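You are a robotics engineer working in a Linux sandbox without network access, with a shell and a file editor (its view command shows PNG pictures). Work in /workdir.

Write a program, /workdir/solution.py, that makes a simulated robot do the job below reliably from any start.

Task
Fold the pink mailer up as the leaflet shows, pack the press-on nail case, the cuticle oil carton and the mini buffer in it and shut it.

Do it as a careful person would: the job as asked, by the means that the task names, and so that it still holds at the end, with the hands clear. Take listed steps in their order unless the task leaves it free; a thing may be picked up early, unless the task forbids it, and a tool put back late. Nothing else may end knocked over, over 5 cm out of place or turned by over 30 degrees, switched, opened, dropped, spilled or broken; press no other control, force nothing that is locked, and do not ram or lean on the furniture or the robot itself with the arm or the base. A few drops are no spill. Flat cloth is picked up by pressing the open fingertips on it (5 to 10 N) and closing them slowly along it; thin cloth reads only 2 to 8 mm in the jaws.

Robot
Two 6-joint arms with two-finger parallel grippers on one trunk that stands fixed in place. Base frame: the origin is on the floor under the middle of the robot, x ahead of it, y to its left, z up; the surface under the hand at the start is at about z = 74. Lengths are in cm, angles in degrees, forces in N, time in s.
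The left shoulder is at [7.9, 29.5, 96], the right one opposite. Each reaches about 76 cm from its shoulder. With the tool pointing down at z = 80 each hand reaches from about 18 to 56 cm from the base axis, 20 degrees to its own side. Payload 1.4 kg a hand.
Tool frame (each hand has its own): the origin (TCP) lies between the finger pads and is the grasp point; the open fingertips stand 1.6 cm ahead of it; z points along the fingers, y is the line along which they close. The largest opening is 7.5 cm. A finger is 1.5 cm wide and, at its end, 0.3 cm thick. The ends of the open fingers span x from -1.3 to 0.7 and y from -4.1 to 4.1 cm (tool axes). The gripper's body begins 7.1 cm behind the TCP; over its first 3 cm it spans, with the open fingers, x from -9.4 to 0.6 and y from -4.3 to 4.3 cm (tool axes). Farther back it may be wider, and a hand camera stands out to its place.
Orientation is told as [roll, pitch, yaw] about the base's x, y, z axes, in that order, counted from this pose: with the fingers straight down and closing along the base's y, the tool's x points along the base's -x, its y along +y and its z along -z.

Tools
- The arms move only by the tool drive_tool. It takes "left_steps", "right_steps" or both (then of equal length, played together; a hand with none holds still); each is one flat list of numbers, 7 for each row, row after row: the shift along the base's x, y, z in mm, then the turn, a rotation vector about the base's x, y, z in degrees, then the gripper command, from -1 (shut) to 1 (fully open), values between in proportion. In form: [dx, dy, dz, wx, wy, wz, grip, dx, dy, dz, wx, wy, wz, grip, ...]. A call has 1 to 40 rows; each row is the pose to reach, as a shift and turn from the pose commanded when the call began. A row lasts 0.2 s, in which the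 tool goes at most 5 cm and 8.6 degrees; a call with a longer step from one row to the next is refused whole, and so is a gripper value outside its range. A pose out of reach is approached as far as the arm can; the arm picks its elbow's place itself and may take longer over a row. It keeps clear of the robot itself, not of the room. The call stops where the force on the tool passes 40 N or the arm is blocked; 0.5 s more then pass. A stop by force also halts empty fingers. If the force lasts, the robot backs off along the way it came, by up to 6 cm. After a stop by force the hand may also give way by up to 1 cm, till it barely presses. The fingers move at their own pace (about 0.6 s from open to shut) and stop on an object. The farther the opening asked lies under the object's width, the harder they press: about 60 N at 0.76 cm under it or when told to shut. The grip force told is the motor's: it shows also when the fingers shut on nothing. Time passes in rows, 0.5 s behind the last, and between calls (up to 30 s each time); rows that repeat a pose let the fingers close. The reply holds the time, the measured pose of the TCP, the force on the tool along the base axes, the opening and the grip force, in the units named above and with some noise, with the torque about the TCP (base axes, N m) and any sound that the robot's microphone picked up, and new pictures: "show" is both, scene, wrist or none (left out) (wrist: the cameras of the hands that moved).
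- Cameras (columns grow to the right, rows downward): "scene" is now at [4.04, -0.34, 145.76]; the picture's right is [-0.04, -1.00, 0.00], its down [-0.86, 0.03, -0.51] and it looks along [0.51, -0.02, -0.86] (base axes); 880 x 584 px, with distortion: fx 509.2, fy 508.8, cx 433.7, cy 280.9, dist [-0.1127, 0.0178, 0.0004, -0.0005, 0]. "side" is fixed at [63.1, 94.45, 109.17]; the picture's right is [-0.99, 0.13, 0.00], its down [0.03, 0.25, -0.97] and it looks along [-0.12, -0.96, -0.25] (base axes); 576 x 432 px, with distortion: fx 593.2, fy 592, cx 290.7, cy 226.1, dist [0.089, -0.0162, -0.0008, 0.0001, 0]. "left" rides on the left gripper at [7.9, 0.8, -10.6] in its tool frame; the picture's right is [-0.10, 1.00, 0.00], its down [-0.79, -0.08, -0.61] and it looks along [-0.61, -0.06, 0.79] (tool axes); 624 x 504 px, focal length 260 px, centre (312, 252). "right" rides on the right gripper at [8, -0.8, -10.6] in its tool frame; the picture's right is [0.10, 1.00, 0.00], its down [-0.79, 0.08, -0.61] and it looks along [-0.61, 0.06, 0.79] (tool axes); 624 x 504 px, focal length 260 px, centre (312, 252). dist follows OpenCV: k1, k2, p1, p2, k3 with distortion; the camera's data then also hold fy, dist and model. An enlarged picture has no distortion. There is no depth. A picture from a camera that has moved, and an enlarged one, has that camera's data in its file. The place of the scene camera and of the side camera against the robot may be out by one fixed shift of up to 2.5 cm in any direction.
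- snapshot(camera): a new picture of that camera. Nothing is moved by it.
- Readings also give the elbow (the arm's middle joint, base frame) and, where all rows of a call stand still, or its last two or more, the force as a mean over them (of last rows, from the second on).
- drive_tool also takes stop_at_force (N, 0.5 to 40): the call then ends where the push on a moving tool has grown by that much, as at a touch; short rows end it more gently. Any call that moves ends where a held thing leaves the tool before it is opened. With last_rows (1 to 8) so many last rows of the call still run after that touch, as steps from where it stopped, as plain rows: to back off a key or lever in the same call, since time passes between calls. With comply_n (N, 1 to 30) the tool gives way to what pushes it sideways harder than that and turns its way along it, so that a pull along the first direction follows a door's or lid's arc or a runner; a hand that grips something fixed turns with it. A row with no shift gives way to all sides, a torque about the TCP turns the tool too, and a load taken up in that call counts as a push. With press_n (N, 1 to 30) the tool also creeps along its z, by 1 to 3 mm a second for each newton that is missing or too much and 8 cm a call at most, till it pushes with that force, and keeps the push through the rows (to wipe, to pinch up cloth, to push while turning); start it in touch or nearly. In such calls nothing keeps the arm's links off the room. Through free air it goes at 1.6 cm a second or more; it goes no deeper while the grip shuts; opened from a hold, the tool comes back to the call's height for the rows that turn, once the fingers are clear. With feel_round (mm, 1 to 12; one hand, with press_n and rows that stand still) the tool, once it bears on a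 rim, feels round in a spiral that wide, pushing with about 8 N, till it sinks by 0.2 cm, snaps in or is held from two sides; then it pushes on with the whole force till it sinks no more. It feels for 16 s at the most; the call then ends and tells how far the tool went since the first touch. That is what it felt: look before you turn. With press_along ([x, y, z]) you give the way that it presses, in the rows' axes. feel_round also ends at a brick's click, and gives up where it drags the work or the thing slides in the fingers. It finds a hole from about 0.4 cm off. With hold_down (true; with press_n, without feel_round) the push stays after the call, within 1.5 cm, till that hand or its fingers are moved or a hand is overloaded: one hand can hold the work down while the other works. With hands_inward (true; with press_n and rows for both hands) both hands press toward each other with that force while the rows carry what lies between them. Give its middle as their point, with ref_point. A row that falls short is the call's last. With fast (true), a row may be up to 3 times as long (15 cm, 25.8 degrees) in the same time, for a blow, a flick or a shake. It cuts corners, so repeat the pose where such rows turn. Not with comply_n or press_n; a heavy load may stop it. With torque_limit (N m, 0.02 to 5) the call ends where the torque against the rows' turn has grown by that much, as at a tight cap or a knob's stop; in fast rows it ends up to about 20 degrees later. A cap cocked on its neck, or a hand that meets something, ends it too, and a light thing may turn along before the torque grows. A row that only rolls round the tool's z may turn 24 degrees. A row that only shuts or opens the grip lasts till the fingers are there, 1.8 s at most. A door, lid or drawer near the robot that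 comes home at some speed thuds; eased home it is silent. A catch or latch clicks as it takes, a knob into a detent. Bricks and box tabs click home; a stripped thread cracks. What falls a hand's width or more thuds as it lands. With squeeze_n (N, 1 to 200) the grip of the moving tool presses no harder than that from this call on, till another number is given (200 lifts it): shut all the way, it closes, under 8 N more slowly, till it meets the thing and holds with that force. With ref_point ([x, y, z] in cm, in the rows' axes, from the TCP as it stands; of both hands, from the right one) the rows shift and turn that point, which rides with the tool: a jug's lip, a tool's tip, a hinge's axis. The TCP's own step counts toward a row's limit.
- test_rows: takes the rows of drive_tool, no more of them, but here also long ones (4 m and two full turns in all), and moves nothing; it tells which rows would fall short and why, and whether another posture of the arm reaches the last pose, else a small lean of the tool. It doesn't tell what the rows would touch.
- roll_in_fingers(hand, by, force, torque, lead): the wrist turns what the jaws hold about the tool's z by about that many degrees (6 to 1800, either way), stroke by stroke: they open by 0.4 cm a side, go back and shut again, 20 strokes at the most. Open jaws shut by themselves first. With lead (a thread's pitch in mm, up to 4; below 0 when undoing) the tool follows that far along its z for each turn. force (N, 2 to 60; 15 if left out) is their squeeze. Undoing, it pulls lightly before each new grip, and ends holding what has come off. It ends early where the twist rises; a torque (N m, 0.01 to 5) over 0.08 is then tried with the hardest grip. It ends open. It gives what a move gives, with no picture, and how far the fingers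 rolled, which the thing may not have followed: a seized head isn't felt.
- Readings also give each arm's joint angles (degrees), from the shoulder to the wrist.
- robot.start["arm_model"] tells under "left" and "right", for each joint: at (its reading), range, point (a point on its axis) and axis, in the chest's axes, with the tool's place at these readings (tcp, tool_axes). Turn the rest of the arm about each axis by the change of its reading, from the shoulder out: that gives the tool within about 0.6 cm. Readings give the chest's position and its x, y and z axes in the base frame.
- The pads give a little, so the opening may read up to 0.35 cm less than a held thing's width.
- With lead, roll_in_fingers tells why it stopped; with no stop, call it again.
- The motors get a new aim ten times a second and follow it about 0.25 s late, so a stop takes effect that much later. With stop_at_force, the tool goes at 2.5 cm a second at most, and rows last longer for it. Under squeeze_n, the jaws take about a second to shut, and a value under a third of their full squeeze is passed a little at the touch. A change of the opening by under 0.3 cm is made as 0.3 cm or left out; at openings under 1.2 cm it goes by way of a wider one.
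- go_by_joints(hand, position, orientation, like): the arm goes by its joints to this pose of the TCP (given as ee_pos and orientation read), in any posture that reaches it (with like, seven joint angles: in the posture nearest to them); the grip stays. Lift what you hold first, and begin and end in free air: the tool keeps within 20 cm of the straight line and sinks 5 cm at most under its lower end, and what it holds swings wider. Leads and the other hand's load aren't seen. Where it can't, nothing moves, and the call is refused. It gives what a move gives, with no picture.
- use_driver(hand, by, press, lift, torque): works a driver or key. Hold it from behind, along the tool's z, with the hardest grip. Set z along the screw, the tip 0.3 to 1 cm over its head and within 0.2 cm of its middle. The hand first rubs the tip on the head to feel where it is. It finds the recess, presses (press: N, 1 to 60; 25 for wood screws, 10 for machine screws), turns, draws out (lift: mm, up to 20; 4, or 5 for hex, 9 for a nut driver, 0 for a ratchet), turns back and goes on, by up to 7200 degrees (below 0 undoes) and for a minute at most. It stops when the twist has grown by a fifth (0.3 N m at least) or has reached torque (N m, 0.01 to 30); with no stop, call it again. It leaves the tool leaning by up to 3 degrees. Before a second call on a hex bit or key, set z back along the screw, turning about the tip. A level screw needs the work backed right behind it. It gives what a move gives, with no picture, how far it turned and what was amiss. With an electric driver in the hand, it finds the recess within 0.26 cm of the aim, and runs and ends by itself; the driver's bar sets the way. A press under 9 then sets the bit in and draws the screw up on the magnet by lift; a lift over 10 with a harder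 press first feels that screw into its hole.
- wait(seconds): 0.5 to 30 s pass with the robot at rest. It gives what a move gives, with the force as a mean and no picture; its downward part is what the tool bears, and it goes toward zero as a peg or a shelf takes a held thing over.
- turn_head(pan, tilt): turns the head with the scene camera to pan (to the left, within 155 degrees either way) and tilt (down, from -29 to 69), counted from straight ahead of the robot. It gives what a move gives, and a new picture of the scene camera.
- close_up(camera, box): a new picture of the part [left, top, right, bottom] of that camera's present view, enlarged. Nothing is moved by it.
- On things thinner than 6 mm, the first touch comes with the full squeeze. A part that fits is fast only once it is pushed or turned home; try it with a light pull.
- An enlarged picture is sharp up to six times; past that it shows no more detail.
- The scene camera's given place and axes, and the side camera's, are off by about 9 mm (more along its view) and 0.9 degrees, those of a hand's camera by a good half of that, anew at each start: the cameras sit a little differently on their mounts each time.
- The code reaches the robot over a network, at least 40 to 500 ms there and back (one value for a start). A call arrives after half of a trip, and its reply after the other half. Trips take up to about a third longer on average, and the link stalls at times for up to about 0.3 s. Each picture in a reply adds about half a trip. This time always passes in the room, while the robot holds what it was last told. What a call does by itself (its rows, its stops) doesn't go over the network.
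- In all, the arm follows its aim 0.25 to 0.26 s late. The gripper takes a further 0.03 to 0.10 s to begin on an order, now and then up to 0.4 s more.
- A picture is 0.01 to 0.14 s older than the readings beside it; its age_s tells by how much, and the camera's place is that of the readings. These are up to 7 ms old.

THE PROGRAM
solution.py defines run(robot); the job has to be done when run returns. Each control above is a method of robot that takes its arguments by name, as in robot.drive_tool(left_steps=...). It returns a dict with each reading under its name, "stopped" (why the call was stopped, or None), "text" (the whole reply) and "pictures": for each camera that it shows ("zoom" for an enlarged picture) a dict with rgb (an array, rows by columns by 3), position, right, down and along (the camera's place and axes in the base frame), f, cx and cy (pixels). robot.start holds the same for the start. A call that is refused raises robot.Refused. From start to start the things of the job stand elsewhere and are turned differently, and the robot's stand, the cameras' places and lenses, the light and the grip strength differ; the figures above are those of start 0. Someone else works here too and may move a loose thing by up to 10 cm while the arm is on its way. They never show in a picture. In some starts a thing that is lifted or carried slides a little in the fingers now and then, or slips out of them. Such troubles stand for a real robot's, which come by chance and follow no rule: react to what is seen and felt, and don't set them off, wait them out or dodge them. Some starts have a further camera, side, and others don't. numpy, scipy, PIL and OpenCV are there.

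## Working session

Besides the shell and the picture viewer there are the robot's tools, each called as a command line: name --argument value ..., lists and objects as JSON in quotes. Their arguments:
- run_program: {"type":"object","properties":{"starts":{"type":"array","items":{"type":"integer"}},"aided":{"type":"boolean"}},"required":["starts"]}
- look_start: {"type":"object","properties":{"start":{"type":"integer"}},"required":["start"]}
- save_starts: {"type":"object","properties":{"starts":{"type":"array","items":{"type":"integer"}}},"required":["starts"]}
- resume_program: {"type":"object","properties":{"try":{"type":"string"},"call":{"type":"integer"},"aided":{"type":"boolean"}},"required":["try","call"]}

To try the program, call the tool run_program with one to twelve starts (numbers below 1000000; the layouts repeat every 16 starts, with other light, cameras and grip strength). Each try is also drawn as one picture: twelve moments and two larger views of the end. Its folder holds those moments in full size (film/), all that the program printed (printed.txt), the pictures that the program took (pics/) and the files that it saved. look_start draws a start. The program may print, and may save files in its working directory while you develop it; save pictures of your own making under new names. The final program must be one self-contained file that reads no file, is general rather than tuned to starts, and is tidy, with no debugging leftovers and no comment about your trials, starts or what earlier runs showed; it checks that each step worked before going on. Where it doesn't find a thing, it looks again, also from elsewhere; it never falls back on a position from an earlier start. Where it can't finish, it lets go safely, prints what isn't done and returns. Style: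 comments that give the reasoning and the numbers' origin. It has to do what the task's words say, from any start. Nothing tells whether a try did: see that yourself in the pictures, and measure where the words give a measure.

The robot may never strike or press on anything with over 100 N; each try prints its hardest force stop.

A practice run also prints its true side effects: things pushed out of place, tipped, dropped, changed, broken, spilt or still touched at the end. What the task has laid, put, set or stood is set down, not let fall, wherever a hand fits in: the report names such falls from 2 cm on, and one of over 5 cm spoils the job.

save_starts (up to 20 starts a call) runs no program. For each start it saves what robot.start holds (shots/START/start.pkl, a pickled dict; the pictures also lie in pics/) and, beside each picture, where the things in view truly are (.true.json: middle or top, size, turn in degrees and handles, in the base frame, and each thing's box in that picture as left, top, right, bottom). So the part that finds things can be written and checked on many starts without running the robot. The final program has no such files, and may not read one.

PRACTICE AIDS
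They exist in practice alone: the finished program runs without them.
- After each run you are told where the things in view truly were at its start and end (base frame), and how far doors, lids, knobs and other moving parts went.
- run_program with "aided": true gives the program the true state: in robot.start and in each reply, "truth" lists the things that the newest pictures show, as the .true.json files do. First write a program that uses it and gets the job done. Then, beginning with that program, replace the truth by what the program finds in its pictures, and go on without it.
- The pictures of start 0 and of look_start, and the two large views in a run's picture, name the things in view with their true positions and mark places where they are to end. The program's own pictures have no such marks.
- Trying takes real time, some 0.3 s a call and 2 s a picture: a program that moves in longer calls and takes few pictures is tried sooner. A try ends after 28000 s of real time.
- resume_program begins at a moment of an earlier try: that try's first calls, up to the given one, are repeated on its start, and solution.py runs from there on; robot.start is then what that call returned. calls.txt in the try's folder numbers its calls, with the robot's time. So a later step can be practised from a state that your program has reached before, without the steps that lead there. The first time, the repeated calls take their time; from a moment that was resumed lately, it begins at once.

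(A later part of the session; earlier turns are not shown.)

```bash
cd /workdir/src; cat j_fold.py d_model.py
```

```text
# ---------------------------------------------------------------- folding

class Folder(Bench):
    """Bending the creases. Each method ends by measuring what it has bent."""

    def bent(self, state, *names):
        """Expect the creases to spring back from the angles that they have in a state."""
        rests = {name: np.sign(state.angle[name]) * springs_back_to(abs(state.angle[name])) for name in names}
        self.mailer = self.mailer.but(**{name: max(rest, self.mailer.angle[name], key=abs) for name, rest in rests.items()})

    def flip(self, name, holds, force):
        plan = self.prepare([flip_up(name, force)], holds)
        rig, hand, out = self.rig, plan.hand, self.mailer.crease(name)[1]
        self.look(hand)
        rig.move(hand, plan.steps(self.mailer)[1:2])
        self.look(hand)
        steps = plan.steps(self.mailer)
        rig.settle(hand, steps[1], tries=1)
        rig.go(OTHER[hand], push=-20 * UP + brace(steps))
        with suppress(OutOfReach):
            rig.move(hand, steps[2:], stride=0.35)
        rig.move(hand, [Step(steps[-1].p + 4 * out), Step(steps[0].p + out + 2 * UP)])
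        rig.go(OTHER[hand], push=-20 * UP)
        self.bent(steps[-2].mailer, name)
        self.measure(hand, **{name: 10})

    def beside_edge(self, plan):
        """Stand a finger on the table, or at the height of a raised edge, just outside that edge."""
        steps = plan.steps(self.mailer)
        self.rig.move(plan.hand, [steps[0], Step(steps[1].p + 1.5 * UP)])
        self.rig.move(plan.hand, steps[1:2], stride=0.35)
        if steps[1].push.any():
            self.feel(plan.hand, TABLE, 0.6)
            self.rig.move(plan.hand, [Step(steps[1].p + 0.1 * UP)])
        return steps

    def slip_under(self, hand, steps):
        """A leaning finger that is pushed along the table digs in, so it goes a little above it."""
        self.rig.move(hand, [Step(steps[1].p + 1.3 * UP), Step(steps[2].p + 1.3 * UP), steps[2]], stride=0.7)
        self.rig.settle(hand, steps[2])

    def get_under(self, ways, holds):
        """One hand rocks the mailer back, the other puts a finger under a flat panel, and the first holds the base."""
        rig, plan = self.rig, self.plan(ways, holds)
        hand, other, start = plan.hand, plan.hold.hand, plan.steps(self.mailer)[2]
        rock = alone(self.space, self.mailer, plan.hold.way.after, other, body(hand, start.p, start.R, WIDE)[:2], plan.hold.steps(self.mailer)[0].R)
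        self.let_go()
        self.park(hand)
        self.approach(rock)
        self.look(other, back=5, lid=8)
        self.approach(plan)
        self.look(hand)
        steps, rocking = self.beside_edge(plan), rock.steps(self.mailer)
        rig.move(other, rocking[:1])
        rig.move(other, rocking[1:], stride=0.5)
        rig.settle(other, rocking[-1])
        self.slip_under(hand, steps)
        rig.move(other, rocking[1::-1], stride=0.7)
        self.hold(plan.hold, look=False)
        return plan, steps

    def sweep(self, name, ways, holds, most=4.5):
        """Gives the angle to which the panel was bent."""
        if AFTER_ROCKING in holds:
            plan, steps = self.get_under(ways, holds)
        else:
            plan = self.prepare(ways, holds)
            self.look(plan.hand, **{name: 5})
            steps = self.beside_edge(plan)
        rig, hand, holding = self.rig, plan.hand, plan.hold.steps(self.mailer)[-1].push
        rig.go(OTHER[hand], push=0.9 * holding + brace(steps))
        rig.move(hand, steps[2:3], stride=0.35, rest=2)
        reached = rig.follow(hand, steps[2:], most=most, finger=self.mailer.crease(name)[1])
        self.bent(reached, name)
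        # Back the way it came, until the panel has stopped following.
        back = [Step(step.p, step.R) for step in steps[-2:1:-1] if self.mailer.angle[name] - 20 < step.mailer.angle[name] <= reached.angle[name]]
        rig.move(hand, back)
        rig.go(hand, self.hands[hand].aim[0] + 3 * self.mailer.across(name)[0] + 2 * UP)
        rig.go(OTHER[hand], push=-17 * UP)
        # Near its end the front wall presses its ears backward against the side flaps.
        ears = dict.fromkeys(sorted(carried_by(name) - {name}), 11)
        self.mailer = self.mailer.but(**{ear: min(self.mailer.angle[ear], np.interp(reached.angle[name], (140, 160), (0, -36))) for ear in ears})
        self.measure(hand, **{name: 26}, **ears)
        return reached.angle[name]

    def back_wall(self):
        plan = self.prepare(Z_FOLDS, [BY_BACK])
        rig, hand = self.rig, plan.hand
        self.look(hand, wingR=6)
        steps = self.grip(plan, 'wingR')
        rig.go(OTHER[hand], push=-21 * UP + brace(steps))
        reached = rig.follow(hand, steps, pace=1.6, most=6)
        self.bent(reached, 'back', 'lid')
        (Q, t), (held, at) = self.mailer.frame('wingR'), steps[-1].mailer.frame('wingR')
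        p, R = t + Q @ held.T @ (steps[-1].p - at), Q @ held.T @ steps[-1].R
        back = [step._replace(push=ZERO) for step in steps[::-1] if self.mailer.angle['back'] < step.mailer.angle['back'] < reached.angle['back']]
        rig.move(hand, back + [Step(p, R)], stride=1.5)
        rig.go(hand, jaws=3.5)
        rig.go(hand, p - 6 * R[:, 2])
        rig.go(OTHER[hand], push=-17 * UP)

    def swing(self, name, holds):
        plan = self.prepare([swing_in(name)], holds)
        rig, hand, wall = self.rig, plan.hand, PANELS[name][0]
        self.look(hand, **{name: 6, wall: 6})
        steps = plan.steps(self.mailer)
        rig.move(hand, steps[:2], stride=1.5)
        reached = rig.follow(hand, steps[1:], pace=1.8, most=2.5)
        self.bent(reached, name)
        back = [Step(step.p, step.R) for step in steps[-2:0:-1] if self.mailer.angle[name] - 35 < step.mailer.angle[name] <= reached.angle[name]]
        rig.move(hand, back, stride=1.5)
        p, R = self.hands[hand].aim
        rig.go(hand, p - 6 * R[:, 2], stride=1.5)
        expected, loose = self.mailer.angle[name], {wall: 6} if self.mailer.angle[wall] < 75 and wall == 'back' else {}
        # The last of the push has leant a loose back wall over to about 50 degrees.
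        self.mailer = self.mailer.but(**dict.fromkeys(loose, 51))
        self.measure(hand, **{name: 24}, **loose)
        # An ear that has stuck on the base will spring back yet.
        self.mailer = self.mailer.but(**{name: min(self.mailer.angle[name], expected + 20)})

    def tilt_for(self, plan, side):
        """The holding hand tilts the mailer by 8 degrees, so that the other can put its finger under the side flap."""
        (p, R), Q, pivot = self.hands[plan.hold.hand].aim, rot(-SIGN[side] * self.mailer.v, 8), self.mailer.at(-SIGN[side] * 9.82, 0)
        self.rig.go(plan.hold.hand, pivot + Q @ (p - pivot), Q @ R, push=-5 * UP, stride=1)
        self.slip_under(plan.hand, plan.steps(self.mailer))
        self.rig.go(plan.hold.hand, p, R, push=-10 * UP, stride=0.7)

    def side_wall(self, side, holds):
        plan = self.prepare([roll_over(side)], holds)
        rig, hand, (outer, top, inner) = self.rig, self.hands[plan.hand], wall_creases(side)
        ears, inward, by_ear = ('fear' + side, 'bear' + side), -SIGN[side] * self.mailer.u, plan.hold.way is AT_EAR
        # An ear that is left outside could not be put right once the tabs are in.
        self.measure(hand.name, **dict.fromkeys(ears, 20))
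        if min(self.mailer.angle[ear] for ear in ears) < 60:
            raise Failed('an ear is not turned in')
        start, steps = self.mailer, plan.steps(self.mailer)
        rig.move(hand.name, steps[:2], stride=1.2)
        if start.angle[outer] < 10:
            self.tilt_for(plan, side)
        half = next(k for k, step in enumerate(steps) if k > 1 and step.mailer.angle[outer] > 87)
        if half > 2:
            if by_ear and start.angle[ears[1]] < 95:
                # The flap would jam under an ear that stands out over it, unless that ear's end is lifted.
                self.lean_back(77)
            reached = rig.follow(hand.name, steps[2:half + 1], 2, finger=inward)
            self.mailer = self.mailer.but(**{name: reached.angle[name] for name in (outer, top, inner)})
            if by_ear:
                self.lean_back(90)
            # The wrist has turned far, and its error with it.
            self.measure(hand.name, **{outer: 24, inner: 24})
            if self.mailer.angle[outer] < 60:
                raise Failed('the outer wall did not rise')
            steps = plan.steps(start.moved(self.mailer.centre, self.mailer.yaw))
        rig.follow(hand.name, steps[half:-1], 2, 3, inward)
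        rig.move(hand.name, steps[-1:], stride=0.5)
        p, R = hand.pose
        rig.go(hand.name, p - (hand.opening - 3 * CARD) / 2 * inward, R, 0, -4 * UP, rest=3)
        if hand.opening > 2 * CARD:
            self.mailer = self.mailer.but(**dict.fromkeys(wall_creases(side), 90))
        self.seat_tabs(hand)

    def seat_tabs(self, hand):
        """The full squeeze takes the tabs past their slots. They find them as it eases and the fingers slide down."""
        p, R = hand.pose
        with suppress(Failed):
            for squeeze in (10, 6, 3.5, 2):
                self.rig.go(hand.name, p, R, push=-(15 - squeeze / 2) * UP, squeeze_n=squeeze, stride=1, rest=2)
        p, R = hand.pose
        self.rig.go(hand.name, p, R, 2.8, squeeze_n=200, rest=2)
        self.rig.go(hand.name, p - 8 * R[:, 2])

    def squeeze_wall(self, side):
        plan = self.prepare([take_wall('outer' + side, [(SIGN[side] * 11.9, v) for v in (-2, 2)])], [])
        self.look(plan.hand)
        self.grip(plan, 'outer' + side)
        self.seat_tabs(self.hands[plan.hand])

    def press_tabs(self, side, u, force):
        plan = self.prepare([press_top(side, u, force)], [])
        hand = self.hands[plan.hand]
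        self.look(hand.name)
        steps = plan.steps(self.mailer)
        self.rig.move(hand.name, steps[1:2])
        self.rig.settle(hand.name, steps[1], within=0.12, tries=3)
        self.touch_down(hand.name, Step(), steps[2]._replace(p=hand.aim[0] - UP, R=None))
        self.rig.move(hand.name, steps[1::-1])

    def twist(self, way, name, rest):
        """Bend a flap of the lid by pinching it and turning the wrist."""
        plan = self.prepare([way], [AT_FRONT])
        rig, hand = self.rig, plan.hand
        self.look(hand, **{'lid': 8, name: 8})
        steps = self.grip(plan, name)
        self.mailer = self.mailer.but(**{name: rest})
        for step in steps[1:]:
            rig.move(hand, [step], stride=1.2)
        rig.go(hand, jaws=4.5, rest=2)
        rig.go(hand, steps[-1].p - 6 * steps[-1].R[:, 2])
        self.measure(hand, **{'lid': 8, 'wingR': 8, 'wingL': 8, name: 15})

    def hem(self, way, name, holds):
        """Get the jaws astride a fold of the lid."""
        plan = self.prepare([way], holds)
        rig, hand = self.rig, plan.hand
        self.look(hand, **{'lid': 6, name: 6})
        steps = plan.steps(self.mailer)
        rig.move(hand, steps[:2])
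        rig.settle(hand, steps[1])
        rig.follow(hand, steps[1:5], pace=1.5, most=3)
        return plan, steps

    def refold_wing(self, name):
        plan, steps = self.hem(refold(name), name, [AT_FRONT])
        self.rig.go(plan.hand, jaws=0, rest=3)
        if self.hands[plan.hand].opening < CARD:
            raise Failed('the wing did not lie down')
        self.mailer = steps[-1].mailer
        self.rig.move(plan.hand, steps[-2:-1], stride=0.8, rest=2)
        self.rig.move(plan.hand, steps[-1:])
        self.measure(plan.hand, **{'lid': 8, name: 10})

    def take_lid(self, holds):
        """Take the lid by its fold with the tuck flap. Gives the hand, and the steps that shut the lid from that grip."""
        plan, steps = self.hem(tuck_in(), 'tuck', holds)
        hand, rest = self.hands[plan.hand], self.mailer.angle['lid']
        self.rig.move(hand.name, steps[5:7], stride=1)
        self.mailer = steps[6].mailer
        # The hand on the lid holds the mailer now, and needs the room where the other one is.
        self.let_go()
        self.park(OTHER[hand.name])
        self.measure(hand.name, lid=6)
        p, R = hand.pose
        depth = (self.mailer.crease('tuck')[0] - p - TIP * R[:, 2]) @ self.mailer.across('lid')[0]
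        if depth < 2:
            raise Failed('the jaws did not get far enough over the fold')
        return hand, list(tuck_in(depth).steps(self.mailer.but(lid=rest), plan.way.turn[plan.i], plan.way.spot[plan.i]))[7:]

    def shut(self, holds, force):
        rig, (hand, steps) = self.rig, self.take_lid(holds)
        for step in steps[:3]:
            rig.move(hand.name, [step], stride=1.2)
        self.mailer = self.mailer.but(lid=10)
        if hand.pose[0][2] > steps[2].p[2] + 1.2:
            raise Jammed('a wing has caught on its side wall')
        for step in steps[3:]:
            rig.move(hand.name, [step], stride=0.8)
        self.mailer = self.mailer.but(lid=45)
        if hand.pose[0][2] > steps[-1].p[2] + 1.8:
            raise Failed('the lid did not go down')
        rig.go(hand.name, push=-force * UP, stride=0.6, rest=3)
        self.mailer = self.mailer.but(lid=90, tuck=90)
        p, R = hand.pose
        rig.move(hand.name, [Step(p, R), Step(p + 11 * UP)], stride=0.7)


# ---------------------------------------------------------------- the mailer

CARD = 0.3


def blank():
    """Panel -> (parent, a point of its crease, the way out from it, outline), measured on the flat blank.

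    u runs to the right and v to the back, from the middle of the base.
    """
    def box(u0, u1, v0, v1):
        return [(u0, v0), (u1, v0), (u1, v1), (u0, v1)]
    tuck = [(-8.17, 23.6), (8.17, 23.6), (8.17, 27.3), (7.5, 28.65), (6.1, 29.3), (-6.1, 29.3), (-7.5, 28.65), (-8.17, 27.3)]
    ear = [(9.5, 6.1), (14.95, 6.1), (14.95, 10.3), (12.35, 11.75), (9.5, 11.75)]
    wing = [(8.73 + 5.27 * k, 12.4 + 5.0 * k ** 1.8) for k in np.linspace(0, 1, 6)] + [(14, 21.1), (8.73, 23)]
    inner = [(16.82, -5.6), (22.85, -5.3), (22.85, 5.3), (16.82, 5.6)]
    panels = {'base': (None, (0, 0), (1, 0), box(-9.82, 9.82, -5.9, 5.9)),
              'front': ('base', (0, -5.9), (0, -1), box(-9.48, 9.48, -12.2, -5.9)),
              'back': ('base', (0, 5.9), (0, 1), box(-9.48, 9.48, 5.9, 12.2)),
              'lid': ('back', (0, 12.2), (0, 1), box(-8.73, 8.73, 12.2, 23.6)),
              'tuck': ('lid', (0, 23.6), (0, 1), tuck)}
    for side, s in (('R', 1), ('L', -1)):
        for name, parent, crease, outline in (('fear', 'front', 9.5, [(u, -v) for u, v in ear]), ('bear', 'back', 9.5, ear),
                                              ('wing', 'lid', 8.73, wing), ('outer', 'base', 9.82, box(9.82, 16.12, -5.9, 5.9)),
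                                              ('top', 'outer' + side, 16.12, box(16.12, 16.82, -5.6, 5.6)),
                                              ('inner', 'top' + side, 16.82, inner)):
            panels[name + side] = parent, (s * crease, 0), (s, 0), [(s * u, v) for u, v in outline]
    return panels


def half_planes(outline):
    """Inward normals and offsets of a convex outline's sides."""
    P = vec(outline)
    N = unit((np.roll(P, -1, 0) - P)[:, ::-1] * (-1, 1))
    N *= np.sign(dot(P.mean(0) - P, N))[:, None]
    return N.T, dot(P, N)


PANELS = blank()
SIDES = {name: half_planes(panel[3]) for name, panel in PANELS.items()}
SIGN = {'R': 1, 'L': -1}


def wall_creases(side):
    return [name + side for name in ('outer', 'top', 'inner')]


def springs_back_to(bend):
    """The angle at which a crease rests after it was bent this far (a line through measured pairs)."""
    return 0.62 * max(bend - 14, 0)


def bend_for(rest):
    return rest / 0.62 + 14


def crease_torque(length, bend, rest=0):
    """N cm that hold a crease of this length at an angle (from the hands' lag): elastic near its rest, then nearly even."""
    return length * (1.1 + 0.006 * bend) * min(1, (bend - rest) / (bend_for(abs(rest)) - abs(rest)))


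class Mailer:
    """The middle and turn of the base, and the angle of every crease; the base's is how far it is rocked back."""

    name = 'pink mailer'

    def __init__(self, centre, yaw, **angles):
        self.centre, self.yaw = vec(centre[0], centre[1], TABLE), yaw
        self.pose = np.r_[self.centre[:2], yaw]
        self.angle = {name: float(angles.get(name, 0)) for name in PANELS}
        self.R = rot(UP, yaw)
        self.u, self.v = self.R[:, 0], self.R[:, 1]
        rocked = self.R @ rot((-1, 0, 0), self.angle['base'])
        self.frames = {'base': (rocked, self.at(0, 5.9, CARD / 2) - 5.9 * rocked[:, 1])}

    def but(self, **angles):
        return Mailer(self.centre, self.yaw, **{**self.angle, **angles})

    def toward(self, angles, share):
        return self.but(**{name: self.angle[name] + share * (angle - self.angle[name]) for name, angle in angles.items()})

    def stands(self, side):
        """Whether a side wall is rolled in. One that is not held by its tabs springs much farther open."""
        outer, top, inner = (self.angle[name] for name in wall_creases(side))
        return outer > 75 and top + inner > 140

    def settled(self):
        """A crease that seems to be open by less than can be measured lies flat, and a side wall squares all that it holds."""
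        square = [name for side in SIGN if self.stands(side) for name in (*wall_creases(side), 'fear' + side, 'bear' + side, 'front', 'back')]
        return self.but(**{**{name: 0 for name, angle in self.angle.items() if abs(angle) < 7}, **dict.fromkeys(square, 90)})

    def moved(self, centre, yaw):
        return Mailer(centre, yaw, **self.angle)

    def at(self, u, v, z=0.0):
        return self.centre + self.R @ vec(u, v, z)

    def local(self, p):
        return (p - self.centre) @ self.R

    def frame(self, name):
        """Turn and shift that take a panel from the flat blank to where it is."""
        if name not in self.frames:
            parent, crease, out, _ = PANELS[name]
            R, t = self.frame(parent)
            Q = R @ rot((out[1], -out[0], 0), self.angle[name])
            self.frames[name] = Q, t + (R - Q) @ vec(*crease, 0)
        return self.frames[name]

    def on(self, name, uv, over=0.0):
        """Where points of the blank are, so far over the middle of the card."""
        R, t = self.frame(name)
        return t + vec(uv) @ R[:, :2].T + over * R[:, 2]

    def across(self, name):
        """The way from a panel's crease to its free edge, and the way that it faces."""
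        R = self.frame(name)[0]
        return R @ vec(*PANELS[name][2], 0), R[:, 2]

    def crease(self, name):
        """A point of a panel's crease, the way out from it on the flat, and the way that the panel first rises."""
        parent, point, out, _ = PANELS[name]
        R = self.frame(parent)[0]
        return self.on(parent, point), R @ vec(*out, 0), R[:, 2]

    def outline(self, name):
        return self.on(name, PANELS[name][3])

    def shapes(self):
        return [self.outline(name) for name in PANELS]

    def rims(self):
        return np.concatenate([P + k * (np.roll(P, 1, 0) - P) for P in self.shapes() for k in (0, .25, .5, .75)])

    def beside(self, name, X):
        """How far points lie outside a panel's outline (below 0: inside), and how far over its middle."""
        R, t = self.frame(name)
        L, (N, offset) = (X - t) @ R, SIDES[name]
        return (offset - L[..., :2] @ N).max(-1), L[..., 2]

    def gap(self, name, X):
        outside, over = self.beside(name, X)
        return np.hypot(np.maximum(outside, 0), over) - CARD / 2
```

```bash
cd /workdir/src; cat h_ways.py
```

```text
# ---------------------------------------------------------------- ways to handle card

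SWEEP_JAWS = 3.5
ROCK = 16
LOOP = 2.3
HEM, HEM_JAWS = 3.3, 3.4  # how far the fingertips reach over a fold of the lid, and the opening that then holds its flap at 140 degrees
EAR_BEND, FRONT_BEND = 170, 156  # as far as they go: then they spring back to about upright
# The angles of a side wall's three creases as it is rolled in. The middle one gives way first, up to its end at 99.
ROLL = ((6, 7, 3), (26, 18, 7), (48, 30, 10), (72, 43, 12), (88, 58, 13), (89, 86, 13), (90, 99, 27), (90, 99, 52))
SLANTS = (0, -15, 15, -30, 30, -45, 45)
GRIP_OF_TABLE = 0.65  # friction of card on the table, from the force while dragging
# Places on the free edges for a finger, clear of the thumb notch and of the tabs.
EDGE = {'front': [(u, -12.2) for u in (-4, 4)],
        **{'inner' + side: [(s * 22.85, 0)] for side, s in SIGN.items()},
        **{'wing' + side: [(s * 14, 19)] for side, s in SIGN.items()}}


def press_on(spots, force=22, path=(), tray=None, jaws=0, after=None):
    """Fingertips stand on the mailer's base or in the tray, to hold it or to drag it along a path. Open, they can turn it too."""
    def steps(mailer, turn, spot):
        def pose(thing):
            R = thing.R @ turn
            return thing.centre + spot @ thing.R[:, :2].T + (TRAY_FLOOR if tray else CARD) * UP - R[..., 2] * TIP + corner_drop(R), R
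        p, R = pose(tray or mailer)
        yield Step(p + (6 if tray else 4) * UP, R, jaws, ZERO, mailer)
        yield Step(p + UP, R, jaws, ZERO, mailer)
        yield Step(p, R, jaws, -force * UP, mailer)
        for before, state in zip(path, path[1:]):
            drag = GRIP_OF_TABLE * unit(pose(state)[0] - pose(before)[0])
            yield Step(*pose(state), jaws, force * (drag - UP), mailer if tray else state)
    R, lean = leaning((0, 15, 30, 45) if tray else (0, 11, 22, 32), 12 if jaws else 8)
    level = np.abs(R[:, 2, 1]) * jaws < 0.1
    return Way(steps, (R[level], 0.7 * (lean[level] / 32) ** 2), spots, ('table', TRAY) if tray else ('table',), after=after)


def rock_back():
    """Shut fingertips press on the raised lid. The mailer rocks about its back crease, and what lay flat leaves the table."""
    def steps(mailer, turn, spot):
        R, rocked = mailer.R @ turn, mailer.but(base=ROCK)
        offset = corner_drop(R) - R[..., 2] * TIP
        yield Step(mailer.on('lid', spot, CARD / 2) + offset + 3 * UP, R, 0, ZERO, mailer)
        yield Step(mailer.on('lid', spot, CARD / 2) + offset, R, 0, ZERO, mailer)
        yield Step(rocked.on('lid', spot, CARD / 2) + offset, R, 0, ZERO, rocked)
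    R, lean = leaning((0, 15, 30))
    return Way(steps, (R, lean / 100), [(0, 19), (0, 16.5)], ('lid',))


def flip_up(name, force):
    """The outer finger's pad slides against a flat edge, bears hard on it, and carries it up by friction."""
    def steps(mailer, turn, spot):
        R, out = mailer.R @ turn, mailer.crease(name)[1]
        offset = corner_drop(R) - fingertip(R, WIDE, out) - CARD / 2 * UP
        p = mailer.on(name, spot) * (1, 1, 0) + (TABLE + CARD / 2) * UP + offset
        yield Step(p + out + 4 * UP, R, WIDE, ZERO, mailer)
        yield Step(p + out + 0.8 * UP, R, WIDE, ZERO, mailer)
        yield Step(p + out, R, WIDE, -5 * UP, mailer)
        yield Step(p, R, WIDE, -5 * UP - force * out, mailer)
        for angle, share in ((16, 1), (30, 1), (45, 0.8), (60, 0.4)):
            state = mailer.but(**{name: angle})
            yield Step(state.on(name, spot) + offset, R, WIDE, -share * force * out, state)
    # The least lean that keeps the inner finger off the card: the edge slips sooner with more.
    return Way(steps, turns(PANELS[name][2], (6.5,), (0, -12, 12, -24, 24, -34, 34), (0, 180)), EDGE[name], ('table', name))


def bearing(mailer, name, spot, R, depth, jaws):
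    """Where the TCP is when the outer finger bears on a panel's outer face, so far in from its free edge.

    While the panel is flatter than the finger, it is the edge that lies on the finger.
    """
    edge, out = mailer.on(name, spot, -CARD / 2), mailer.crease(name)[1]
    along, face = mailer.across(name)
    finger = -R[..., 2]
    return edge - np.where(dot(finger, face)[..., None] > 0, depth * finger, depth * along - corner_drop(R)) - fingertip(R, jaws, out)


def sweep_over(name, bend, length, rest, cost=0.0, rocked=False):
    """The outer finger goes under a raised panel, leaning, and comes upright as it pushes the panel round its level crease.

    Upright, it keeps its height however the load makes the soft wrist lag.
    """
    def steps(mailer, turn, spot):
        rest, (crease, out, up) = mailer.angle[name], mailer.crease(name)
        jaws, deepest, mailer = (WIDE, 2.4, mailer.but(**{name: ROCK + 1})) if rocked else (SWEEP_JAWS, 1.8, mailer)
        width = dot(mailer.on(name, spot) - crease, mailer.across(name)[0])[..., None]

        def turned(angle):
            return rot(np.cross(up, out), np.interp(angle, (35, 80), (27, 0))) @ mailer.R @ turn
        R = turned(rest)
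        bite = np.clip((mailer.on(name, spot)[..., 2:] - TABLE - 0.3 - corner_drop(R)[..., 2:]) / -R[..., 2:, 2], 0, deepest)
        p, down = bearing(mailer, name, spot, R, bite, jaws), 4 * (bite < deepest)
        yield Step(p + 2 * out + 4 * UP, R, jaws, ZERO, mailer)
        yield Step(p + 2 * out, R, jaws, -down * UP, mailer)
        # A low edge stays on the finger by friction, which takes a push toward the crease.
        stick = np.interp(rest, (22, 35), (6, 0))
        yield Step(p + 0.1 * UP, R, jaws, -stick * out * (not rocked), mailer)
        for angle in [a for a in (25, 45, 65, 85, 110, 132, 152) if mailer.angle[name] + 7 < a < bend - 10] + [bend]:
            state, depth = mailer.but(**{name: angle}), np.interp(angle, (45, 85), (2, 1.3))
            along, face = state.across(name)
            # The push is that for a soft crease: too much would send the finger up and over the edge.
            push = 0.7 * face * crease_torque(length, angle, rest) / (width - depth * (angle > 80)) - along * np.interp(angle, (35, 80), (stick, 0))
            opening = np.interp(angle, (17, 65), (jaws, SWEEP_JAWS))
            yield Step(bearing(state, name, spot, turned(angle), depth, opening), turned(angle), opening, push, state)
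    # Under a low edge there is no room for a slanting fingertip.
    tilts, twists = ((0, -15, 15), (0, 180)) if rest < 20 else ((0, -18, 18, -32, 32), (0, 180, 20, -20, 160, 200))
    return Way(steps, turns(PANELS[name][2], (6, 15, -3), tilts, twists), EDGE[name], ('table', name), cost=cost)


def roll_over(side):
    """The inner finger carries a side flap up and over; the outer one comes down behind the outer wall and backs it."""
    outer, top, inner = creases = wall_creases(side)

    def poses(mailer, turn, spot):
        out, rest = mailer.crease(outer)[1], vec([mailer.angle[name] for name in creases])
        # It ends off the middle, so that the finger's heel is clear of the walls.
        aside, sprung = 2 * turn[..., 1, :1] * (0, 1), rest[1] + rest[2] > 85

        def turned(lean):
            return rot(np.cross(UP, out), lean) @ mailer.R @ turn

        def backing(state, R, jaws, height, push):
            tip = state.on(outer, (SIGN[side] * (9.82 + height), 0) + aside, -CARD / 2)
            return Step(tip - fingertip(R, jaws, out), R, jaws, push, state)
        # A wall that has sprung open again is first set upright by the outer finger.
        for wall in np.linspace(rest[0], 90, 4) if sprung else ():
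            state = mailer.but(**{outer: wall})
            yield backing(state, turned(min(34, 102 - wall)), 5.4, 4.5, (wall - rest[0]) / 12 * state.across(outer)[1])
        stages = [stage for stage in ROLL[1:] if sum(stage[1:]) > min(rest[1] + rest[2] + 4, 150)]
        for angles in [np.maximum(ROLL[0], rest)] * (not sprung) + stages:
            state = mailer.but(**dict(zip(creases, np.maximum(angles, (rest[0], 0, 0)))))
            slope, fold = sum(state.angle[name] for name in creases), sum(angles[1:])
            R, (along, face) = turned(np.interp(slope, (50, 125), (34, 0))), state.across(inner)
            edge = state.on(inner, spot + np.interp(slope, (16, 160), (0, 1)) * aside, -CARD / 2)
            # The finger draws toward the free edge, for a push the other way would bend the inner crease alone.
            depth = np.interp(slope, (16, 50, 160, 240), (2, 2.8, 2.6, 1.6))
            tip = edge - np.where(dot(R[..., 2], face)[..., None] < 0, -depth * R[..., 2] - 0.6 * out, depth * along - 0.15 * out)
            jaws = 0 if slope < 130 else min(WIDE, dot(state.crease(top)[0] - state.on(inner, (SIGN[side] * 21, 0)), out) + np.interp(fold, (100, 150), (3, 0.6)))
            yield Step(tip - fingertip(R, jaws, -out), R, jaws, face * crease_torque(11, fold / 2) / 4.2 * (fold < 120), state)
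        # The tabs only reach their slots when the fingers squeeze close to them.
        yield backing(mailer.but(**dict.fromkeys(creases, 90)), turned(0), 2.6, 1.7, -8 * UP)

    def steps(mailer, turn, spot):
        mailer = mailer.but(back=90)
        first, *others = poses(mailer.but(**{'fear' + side: 90, 'bear' + side: 90}), turn, spot)
        start = first.p + (2.5 * mailer.crease(outer)[1] if first.jaws == 0 else UP - mailer.across(outer)[1])
        yield from [Step(start + rise * UP, first.R, first.jaws, ZERO, mailer) for rise in (4, 0)] + [first] + others
    return Way(steps, turns(PANELS[outer][2], (0,), (0, -15, 15, -28, 28), (0, 180)), EDGE[inner], ('table', *creases, 'fear' + side, 'bear' + side))


def swing_in(name):
    """Shut fingers reach down beside an ear whose wall is raised, and push it right round its crease."""
    wall, radii = PANELS[name][0], BALLS[:FINGER_BALLS, 3]
    (s, _), (_, t) = PANELS[name][2], PANELS[wall][2]

    def against(state, R, spot, gap=0.0):
        """The TCP's place when the fingers, which widen upward, are at a gap from the ear."""
        p = state.on(name, spot[..., :2]) - TIP * R[..., 2]
        outside, over = state.beside(name, p[..., None, :] + BALLS[:FINGER_BALLS, :3] @ np.swapaxes(R, -1, -2))
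        level = state.across(name)[1] * (1, 1, 0)
        return p - (gap + np.where(outside < radii / 2, over + radii + CARD / 2, 0).max(-1)[..., None]) * level / dot(level, level)

    def steps(mailer, turn, spot):
        rest, loose = mailer.angle[name], wall == 'back' and not mailer.stands('L')
        for angle in np.linspace(rest, EAR_BEND, 2 + int((EAR_BEND - rest) / 20)):
            # A wall that nothing holds leans the way that its ear is pushed (angles as measured).
            state = mailer.but(**{name: angle, wall: min(mailer.angle[wall], 90) + loose * np.interp(angle, (0, 45, 90, 135, 170), (28, 22, 8, 0, -5))})
            # The third number of a spot tells how far the hand rolls along with the ear.
            R = mailer.R @ turn @ spin(spot[..., 2:] * s * t * np.interp(angle, (20, 150), (0, 1)) * UP)
            if angle == rest:
                p = against(mailer, R, spot, 1.4)
                yield Step(p - 6 * R[..., 2], R, 0, ZERO, mailer)
                yield Step(p, R, 0, ZERO, mailer)
            yield Step(against(state, R, spot), R, 0, 0.8 * crease_torque(5.65, angle, rest) / 3.8 * state.across(name)[1], state)
    R, lean = leaning((0, 14, 28, 42))
    heel = atan2(t * R[:, 1, 0], -s * R[:, 0, 0])
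    keep, spots = np.abs(heel + 25) < 90, [(s * 13.5, t * 8.8, roll) for roll in (0, 45, 90)]
    return Way(steps, (R[keep], (lean / 40 + np.abs(heel + 15) / 120)[keep]), spots, (name, wall), cost=(0, 0.15, 0.4))


def pinch(mailer, name, turn, spot):
    """The pose of a hand whose fingertips reach to a spot of a panel; turn is given in the panel's frame."""
    R = mailer.frame(name)[0] @ turn
    return mailer.on(name, spot, 0.35 * name.startswith('outer')) - TIP * R[..., 2], R


def in_plane(out, slants):
    """Tool axes, in a panel's frame, that come over its edge on one side and close on its faces, and their cost."""
    out = vec(*out, 0)
    slant, side = vec(list(product(slants, (1, -1)))).T
    return spin(np.outer(slant, UP)) @ axes(-out + 0 * side[:, None], np.outer(side, np.cross(UP, out))), np.abs(slant) / 100


def take_wall(name, spots, path=()):
    """An upright wall is pinched from above, to keep it and the mailer in place or to slide them along a path."""
    def steps(mailer, turn, spot):
        # A crease springs back from a few degrees. The front wall's ears would jam on the base if it leant inward.
        mailer = mailer.but(**{name: mailer.angle[name] + np.clip(86 - mailer.angle[name], -6, 8) * (name in HANDLES)})
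        p, R = pinch(mailer, name, turn, spot)
        yield Step(p - 6 * R[..., 2], R, wide, ZERO, mailer)
        yield Step(p, R, wide, ZERO, mailer)
        yield Step(p, R, 0, ZERO, mailer)
        if not path:
            # The hand is too soft sideways to keep anything in place by itself; the table's friction does that.
            yield Step(p, R, 0, -10 * UP, mailer)
        for state in path:
            state = mailer.moved(state.centre, state.yaw)
            yield Step(*pinch(state, name, turn, spot), 0, -2 * UP, state)
    wide = 4.5 if name in HANDLES else 3.5
    layers = [layer + name[-1] for layer in ('top', 'inner', 'fear', 'bear') if name.startswith('outer')]
    return Way(steps, in_plane(PANELS[name][2], SLANTS), spots, layers, name)


def take_ear(side):
    """A back ear is pinched and set upright together with its wall, which also holds the mailer."""
    name = 'bear' + side

    def steps(mailer, turn, spot):
        mailer = mailer.but(**{name: mailer.angle[name] + 4})
        p, R = pinch(mailer, name, turn, spot)
        yield Step(p - 5 * R[..., 2], R, 2.6, ZERO, mailer)
        yield Step(p, R, 2.6, ZERO, mailer)
        for k in (0, 0.5, 1):
            state = mailer.but(back=(1 - k) * mailer.angle['back'] + k * 90)
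            yield Step(*pinch(state, name, turn, spot), 0, -k * np.interp(state.angle[name], (0, 80), (3, 10)) * UP, state)
    return Way(steps, in_plane((0, 1), range(-72, 73, 6)), [(SIGN[side] * u, 8.3) for u in (12.4, 13, 13.6)], ('fear' + side,), name)


def carry(name, out, slants, spots, goals, askew=0):
    """A panel is pinched and taken through goals, each a few angles of the creases that it hangs on."""
    def steps(mailer, turn, spot):
        before, mailer = mailer, mailer.but(**{name: mailer.angle[name] + askew})
        p, R = pinch(mailer, name, turn, spot)
        yield Step(p - 5.5 * R[..., 2], R, 4.5 + abs(askew) / 10, ZERO, before)
        yield Step(p, R, 4.5 + abs(askew) / 10, ZERO, before)
        yield Step(p, R, 0, ZERO, mailer)
        for goal in goals:
            for k in (1 / 3, 1 / 2, 1):
                mailer = mailer.toward(goal, k)
                yield Step(*pinch(mailer, name, turn, spot), 0, ZERO, mailer)
    return Way(steps, in_plane(out, slants), spots, pinched=name)


def press_top(side, u, force):
    """Shut fingertips stand across the ridge of a finished side wall."""
    def steps(mailer, turn, spot):
        R = mailer.R @ turn
        p = mailer.on('base', spot, 6.3 + CARD / 2) - R[..., 2] * TIP + corner_drop(R)
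        yield Step(p + 3 * UP, R, 0, ZERO, mailer)
        yield Step(p + UP, R, 0, ZERO, mailer)
        yield Step(p, R, 0, -force * UP, mailer)
    return Way(steps, turns((0, 1), (0, -15, 15, -30, 30), (0, -8, 8), (0, 180, 30, -30, 150, 210, 55, -55, 125, 235)), [(SIGN[side] * u, 0)],
               [layer + side for layer in ('outer', 'top', 'inner', 'fear', 'bear', 'wing')])


def astride(state, name, turn, spot, jaws, depth, gap=0.0, steep=0.0, push=(0, 0)):
    """Jaws astride the fold between the lid and one of its flaps, pushing along the lid and onto it.

    The outer fingertip is at a depth past the fold and a gap off the lid, and the fingers are steeper than the lid by an angle.
    """
    _, out, face = state.crease(name)
    Q = rot(np.cross(face, out), steep)
    R, tip = Q @ state.frame('lid')[0] @ turn, state.on('lid', spot, -CARD / 2 - gap) - depth * out
    return Step(tip - fingertip(R, jaws, -Q @ face), R, jaws, push[1] * face - push[0] * out, state)


def lay_over(mailer, name, turn, spot):
    """Open jaws slide over the lid's rim and lay a flap over."""
    for depth, gap, jaws, angle in ((-4.8, 1.8, 5, 0), (-2.3, 1.8, 5, 0), (1, 1.8, 5, 112), (1.7, 0.4, 3.8, 121), (HEM, 0.2, HEM_JAWS, 136)):
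        yield astride(mailer.but(**{name: max(angle, mailer.angle[name])}), name, turn, spot, jaws, depth, gap, push=(5 * (depth > 0), 0))


def refold(name):
    """A wing is squeezed flat again. It springs up between the fingers, and would wedge in jaws that are not wide open."""
    def steps(mailer, turn, spot):
        yield from lay_over(mailer, name, turn, spot)
        yield astride(mailer.but(**{name: 172}), name, turn, spot, 0, HEM, -CARD)
        for depth in (2.7, -3.3):
            yield astride(mailer.but(**{name: 96}), name, turn, spot, WIDE, depth, 0.9)
    return Way(steps, in_plane(PANELS[name][2], SLANTS + (-60, 60)), [(PANELS[name][1][0], v) for v in (18, 19.3)], (name, 'lid', 'tuck'))


def tuck_in(depth=HEM):
    """The lid is lowered by its fold, with the tuck flap held back. Inside the front wall the jaws let it unfold.

    The flap is not squeezed flat, for it has to spring against that wall to hold the lid.
    """
    def steps(mailer, turn, spot):
        def step(lid, tuck, jaws, depth=depth, **more):
            return astride(mailer.but(lid=lid, tuck=tuck), 'tuck', turn, spot, jaws, depth, **more)
        yield from lay_over(mailer, 'tuck', turn, spot)
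        # A push down along the upright lid keeps the mailer from sliding.
        for lid in np.maximum((-35, -15, 3, 20, 38), mailer.angle['lid']):
            yield step(lid, 140, HEM_JAWS, push=(np.interp(lid, (-35, -10, 10, 38), (2, 4, 4, 1.5)), min(2.5, (lid - mailer.angle['lid']) / 12)))
        # By degrees the tool comes to halve the angle between lid and flap.
        for lid, half, steep in ((50, 22, 11), (61, 25, 21), (71, 29, 29)):
            yield step(lid, 180 - 2 * half, max(HEM_JAWS, 2 * depth * sin(half) + 2 * CARD), steep=steep, push=(1, 3))
        # Then the front finger climbs over the ridge, and comes down on the lid just behind it.
        for lid, steep, ahead, force in ((71, 50, 0.9, 3), (72, 80, 1.0, 3), (77, 100, 1.0, 4), (89, 105, -1.5, 7), (91, 91, -1.5, 9)):
            yield step(lid, 178 - lid, depth + ahead, steep=steep, push=(0, force))
        yield step(91, 90, 0, 1.5, steep=82, push=(0, 10))
    return Way(steps, in_plane((0, 1), SLANTS), [(u, 23.6) for u in (-2, 0, 2)], ('tuck', 'lid', 'front'), cost=(0.3, 0, 0.3), held_for=7)


def z_fold(bend, wing, lid):
    """The right wing, pinched, carries the lid's crease round the back wall's arc while the lid keeps its slope.

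    A pinch slips at about 0.8 N m, so it is as near to that crease as the wing's shape allows.
    """
    def steps(mailer, turn, spot):
        p, R = pinch(mailer, 'wingR', turn, spot)
        yield Step(p - 5.5 * R[..., 2], R, 3.5, ZERO, mailer)
        yield Step(p, R, 3.5, ZERO, mailer)
        rest, first = mailer.angle['back'], mailer.angle['back'] + mailer.angle['lid']
        for back in np.linspace(rest, bend, 8):
            slope = np.interp(back, (rest, bend), (first, lid))
            state = mailer.but(back=back, lid=slope - back, wingR=np.interp(back, (rest, rest + 30), (mailer.angle['wingR'], wing)))
            force = (crease_torque(19, back, rest) + crease_torque(17.5, max(back - slope, 0))) / 6.3
            yield Step(*pinch(state, 'wingR', turn, spot), 0, force * state.across('back')[1], state)
    return Way(steps, in_plane((1, 0), SLANTS), [(9.9, 15)], ('lid', 'table'), 'wingR', abs(wing - 92) / 60 + abs(lid - 40) / 60)


def pick_and_put(thing, goals=()):
    """Goods are taken by their long sides and set down at one of the goals, each a place and a turn in the mailer."""
    width, wide = thing.size[1], min(WIDE, thing.size[1] + 2.8)

    def steps(mailer, turn, spot):
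        def pose(centre, Q, lean, jaws):
            R = Q @ spin(lean[..., None] * vec(1, 0, 0)) @ turn
            return centre + (0.25 + np.abs(R[..., 2:, 1]) * jaws / 2) * UP + corner_drop(R) - TIP * R[..., 2], R
        p, R = pose(thing.centre, thing.R, spot[..., 0], wide)
        yield Step(p + 7 * UP, R, wide, ZERO, mailer)
        yield Step(p + 2.5 * UP, R, wide, ZERO, mailer)
        yield Step(p, R, wide, ZERO, mailer)
        yield Step(*pose(thing.centre, thing.R, spot[..., 0], width), width, ZERO, mailer)
        if goals:
            p, R = pose(mailer.on('base', spot[..., 2:4], CARD / 2), mailer.R @ spin(spot[..., 4:] * UP), spot[..., 1], width)
            yield Step(p + 7.7 * UP, R, width, ZERO, mailer)
            yield Step(p + 3 * UP, R, width + 0.9, ZERO, mailer)
            yield Step(p, R, width + 0.9, ZERO, mailer)
    # Jaws that lean across the thing still have to meet both its sides: one may be 0.9 cm higher than the other.
    most = atan2(0.9, width)
    spots = vec([(a, b, *goal) for a, b, goal in product((0, -most, most), (0, -16, 16), goals or [()])])
    cost = np.abs(spots[:, 0]) / most * 0.7 + np.abs(spots[:, 1]) / 50
    return Way(steps, turns((0, 1), (0,), (0, -15, 15, -30, 30), (0, 180)), spots, ('table', *SIZES), cost=cost)


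def look_in():
    """A hand's camera looks steeply down into the mailer."""
    def steps(mailer, turn, spot):
        R = mailer.R @ turn
        yield Step(mailer.on('base', spot, 24) + 8 * R[..., 0] * (1, 1, 0) - R @ CAMERA, R, WIDE, ZERO, mailer)
    R, lean = leaning((0, 15, 30))
    aimed = R[:, 2] @ unit(-CAMERA) < -cos(43)
    return Way(steps, (R[aimed], lean[aimed] / 40), [(0, 0)])


HANDLES = {'wingR': [(10.6, 18.5)], 'wingL': [(-10.6, 18.5)], 'front': [(u, -8.6) for u in (-6.5, -4, 4, 6.5)]}
ON_LID = {side: press_on(list(product(s * vec(-5, -1, 3), (10, 15, 19)))) for side, s in SIGN.items()}
BY_BACK = press_on(list(product((0, 2, 4, 6), (-2,))))
BY_FRONT, AFTER_ROCKING = (press_on(list(product((-4, 0, 4), (-0.5,))), after=way) for way in (None, rock_back()))
ON_BASE = press_on(list(product((-5, -2, 2, 5), (2.5,))), 19)
AT_SIDE = take_wall('outerL', [(-12.6, v) for v in (-2, 0, 2)])
AT_FRONT = take_wall('front', HANDLES['front'])
AT_EAR = take_ear('R')
Z_FOLDS = [z_fold(140, wing, lid) for wing in (94, 80) for lid in (24, 38)]
EASE_WING = {name: carry(name, PANELS[name][2], SLANTS, HANDLES[name], [], -16) for name in ('wingR', 'wingL')}
BEND_TUCK = carry('tuck', (0, 1), SLANTS, [(u, 25.6) for u in (-4, 0, 4)], [{'lid': -85, 'tuck': 140}, {'lid': -55, 'tuck': 78}], 25)


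# ---------------------------------------------------------------- where to work

def apart(pose, other):
    """How far poses (x, y, yaw) are from each other; 4 degrees count as a centimetre."""
    off = vec(pose) - other
    return np.hypot(norm(off[..., :2]), wrap(off[..., 2]) / 4)


def handles(mailer):
    """The panels by which the mailer can be slid and turned."""
    return ['front'] if mailer.angle['front'] > 55 else [name for name in ('wingR', 'wingL') if mailer.angle[name] > 55]


class Slides:
    """The poses within the hands' reach to which the mailer can be slid without touching anything, and the ways there."""

    GRID = np.stack(np.meshgrid(np.arange(22, 56, 1.5), np.arange(-33, 13, 1.5), np.arange(-200, -44, 5), indexing='ij'), -1)
    POSES, NODES = GRID.reshape(-1, 3), np.arange(GRID.size // 3).reshape(GRID.shape[:3])

    def __init__(self, space, mailer):
        self.mailer, self.first = mailer, self.node(mailer.pose)
        self.room = self.clearances(space).ravel()
        a = self.NODES[1:-1, 1:-1, 1:-1].ravel()
        a, b = np.repeat(a, 27), (a[:, None] + self.NODES[:3, :3, :3].ravel() - self.NODES[1, 1, 1]).ravel()
        free = np.minimum(self.room[a], self.room[b]) > min(0.3, self.room[self.first] - 0.1)
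        a, b = a[free], b[free]
        cost = apart(self.POSES[a], self.POSES[b]) * (1 + 2 * (worry(self.room[a]) + worry(self.room[b])) ** 2)
        self.before = csgraph.dijkstra(csr_matrix((cost, (a, b)), (len(self.room),) * 2), False, self.first, True)[1]

    def clearances(self, space):
        """Flat card passes under the robot's chest, and raised card over the tray. The base may jut over the table's edge."""
        table, X = space.table, self.mailer.local(self.mailer.rims())
        ground, things = table.map.points(), [thing for thing in space.things.values() if self.mailer.gap('base', thing.centre) > 1]
        maps = np.stack([np.min([table.free, box_gap(ground, *TRUNK)] + [thing.gap(ground) for thing in things], 0),
                         np.minimum(table.free, ground[..., 0] - CHEST[1][0]), table.inside + 4.5])
        kinds = [X[X[:, 2] < 4], X[X[:, 2] > 3], self.mailer.local(self.mailer.outline('base'))]
        places = np.pad(self.GRID[:, :, :1, :2], ((0, 0), (0, 0), (0, 0), (0, 1)))
        return np.stack([np.min([table.map.read(image, places + points @ rot(UP, yaw).T).min(-1) for image, points in zip(maps, kinds) if len(points)], 0)
                         for yaw in self.GRID[0, 0, :, 2]], -1)

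    def node(self, pose):
        return np.argmin(apart(pose, self.POSES))

    def state(self, pose):
        return self.mailer.moved(pose, pose[2])

    def stands(self, home):
        nodes = self.NODES[::2, ::2, ::2].ravel()
        poses = self.POSES[nodes[(self.before[nodes] >= 0) & (self.room[nodes] > 1)]]
        return map(self.state, poses[np.argsort(apart(home, poses))[:90]])

    def path(self, goal):
        nodes = [np.argmin(apart(goal.pose, self.POSES) + 99 * (self.before < 0))]
        while self.before[nodes[0]] >= 0:
            nodes.insert(0, self.before[nodes[0]])
        poses = self.POSES[nodes]
        poses[1:-1] = (poses[:-2] + 2 * poses[1:-1] + poses[2:]) / 4
        return [self.mailer, *map(self.state, poses[:0:-2][::-1])]

    def looped(self, path):
        """Pressed card turns with the fingers only while it slides, by 2 degrees to the centimetre. Loops make up the distance."""
        poses = np.unwrap([state.pose for state in path], axis=0, period=360)
        loops = round((abs(poses[-1, 2] - poses[0, 2]) / 2 - norm(poses[-1, :2] - poses[0, :2])) / (2 * np.pi * LOOP) + 0.4)
        if loops < 1:
            return path
        k = np.linspace(0, 1, 10 * loops + 1)
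        line = np.transpose([np.interp(k, np.linspace(0, 1, len(path)), column) for column in poses.T])
        ways = [line + LOOP * (arm_plane(phase + 360 * loops * k)[0] - arm_plane(phase + 0 * k)[0]) for phase in range(0, 360, 45)]
        return [*map(self.state, min(ways, key=lambda way: sum(worry(self.room[self.node(pose)]) for pose in way)))]


def best_stand(space, mailer, home, works, inertia=0.5):
    """A score and a pose near home with room for all works, or else for the first ones.

    A work is the angles that it starts from, its ways and its holds.
    """
    def score(state, bonus, floor):
        bonus, room = bonus - 0.035 * apart(home, state.pose) - sum(max(0, 1 - apart(pose, state.pose) / 4) for pose in space.cramped), enough
        for k, (angles, ways, holds) in enumerate(hardest_first):
            if room + bonus > floor:
                plan = choose(space, state.but(**angles), ways, holds)
                room = min(room, plan.room if plan else -2)
                if room + bonus <= floor:
                    hardest_first.insert(0, hardest_first.pop(k))
        return room + bonus - 5 * (room < 0.2)
    hardest_first, enough = list(works), 1.3
    best = score(mailer, inertia, -np.inf), mailer
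    for state in Slides(space, mailer).stands(home) if best[0] < enough else ():
        best = max(best, (score(state, 0, best[0]), state), key=lambda pair: pair[0])
    return best if best[0] > -2 or len(works) == 1 else best_stand(space, mailer, home, works[:(len(works) + 1) // 2], inertia)


def plan_slide(space, mailer, goal):
    """The grip that slides the mailer to a goal, or as far toward it as one grip reaches. A handle is better than friction."""
    slides, spots = Slides(space, mailer), list(product((-5, 0, 5), (-3, 3, 9)[:2 + (mailer.angle['back'] < 7)]))
    path, (force, jaws) = slides.path(goal), (19, WIDE) if abs(wrap(goal.yaw - mailer.yaw)) > 5 else (12, 0)
    for by_handle, share in product((True, False), (1, 0.75, 0.5, 0.3)):
        part = path[:1 + int(np.ceil(share * (len(path) - 1)))]
        ways = ([take_wall(name, HANDLES[name], part) for name in handles(mailer)] if by_handle
                else [press_on(spots, force, slides.looped(part) if share > 0.3 else part, jaws=jaws)])
        plan = choose(space, mailer, ways, [])
        if plan and plan.room > 0.4:
            return plan
    raise Failed('no hand can slide the mailer to where there is room')
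```

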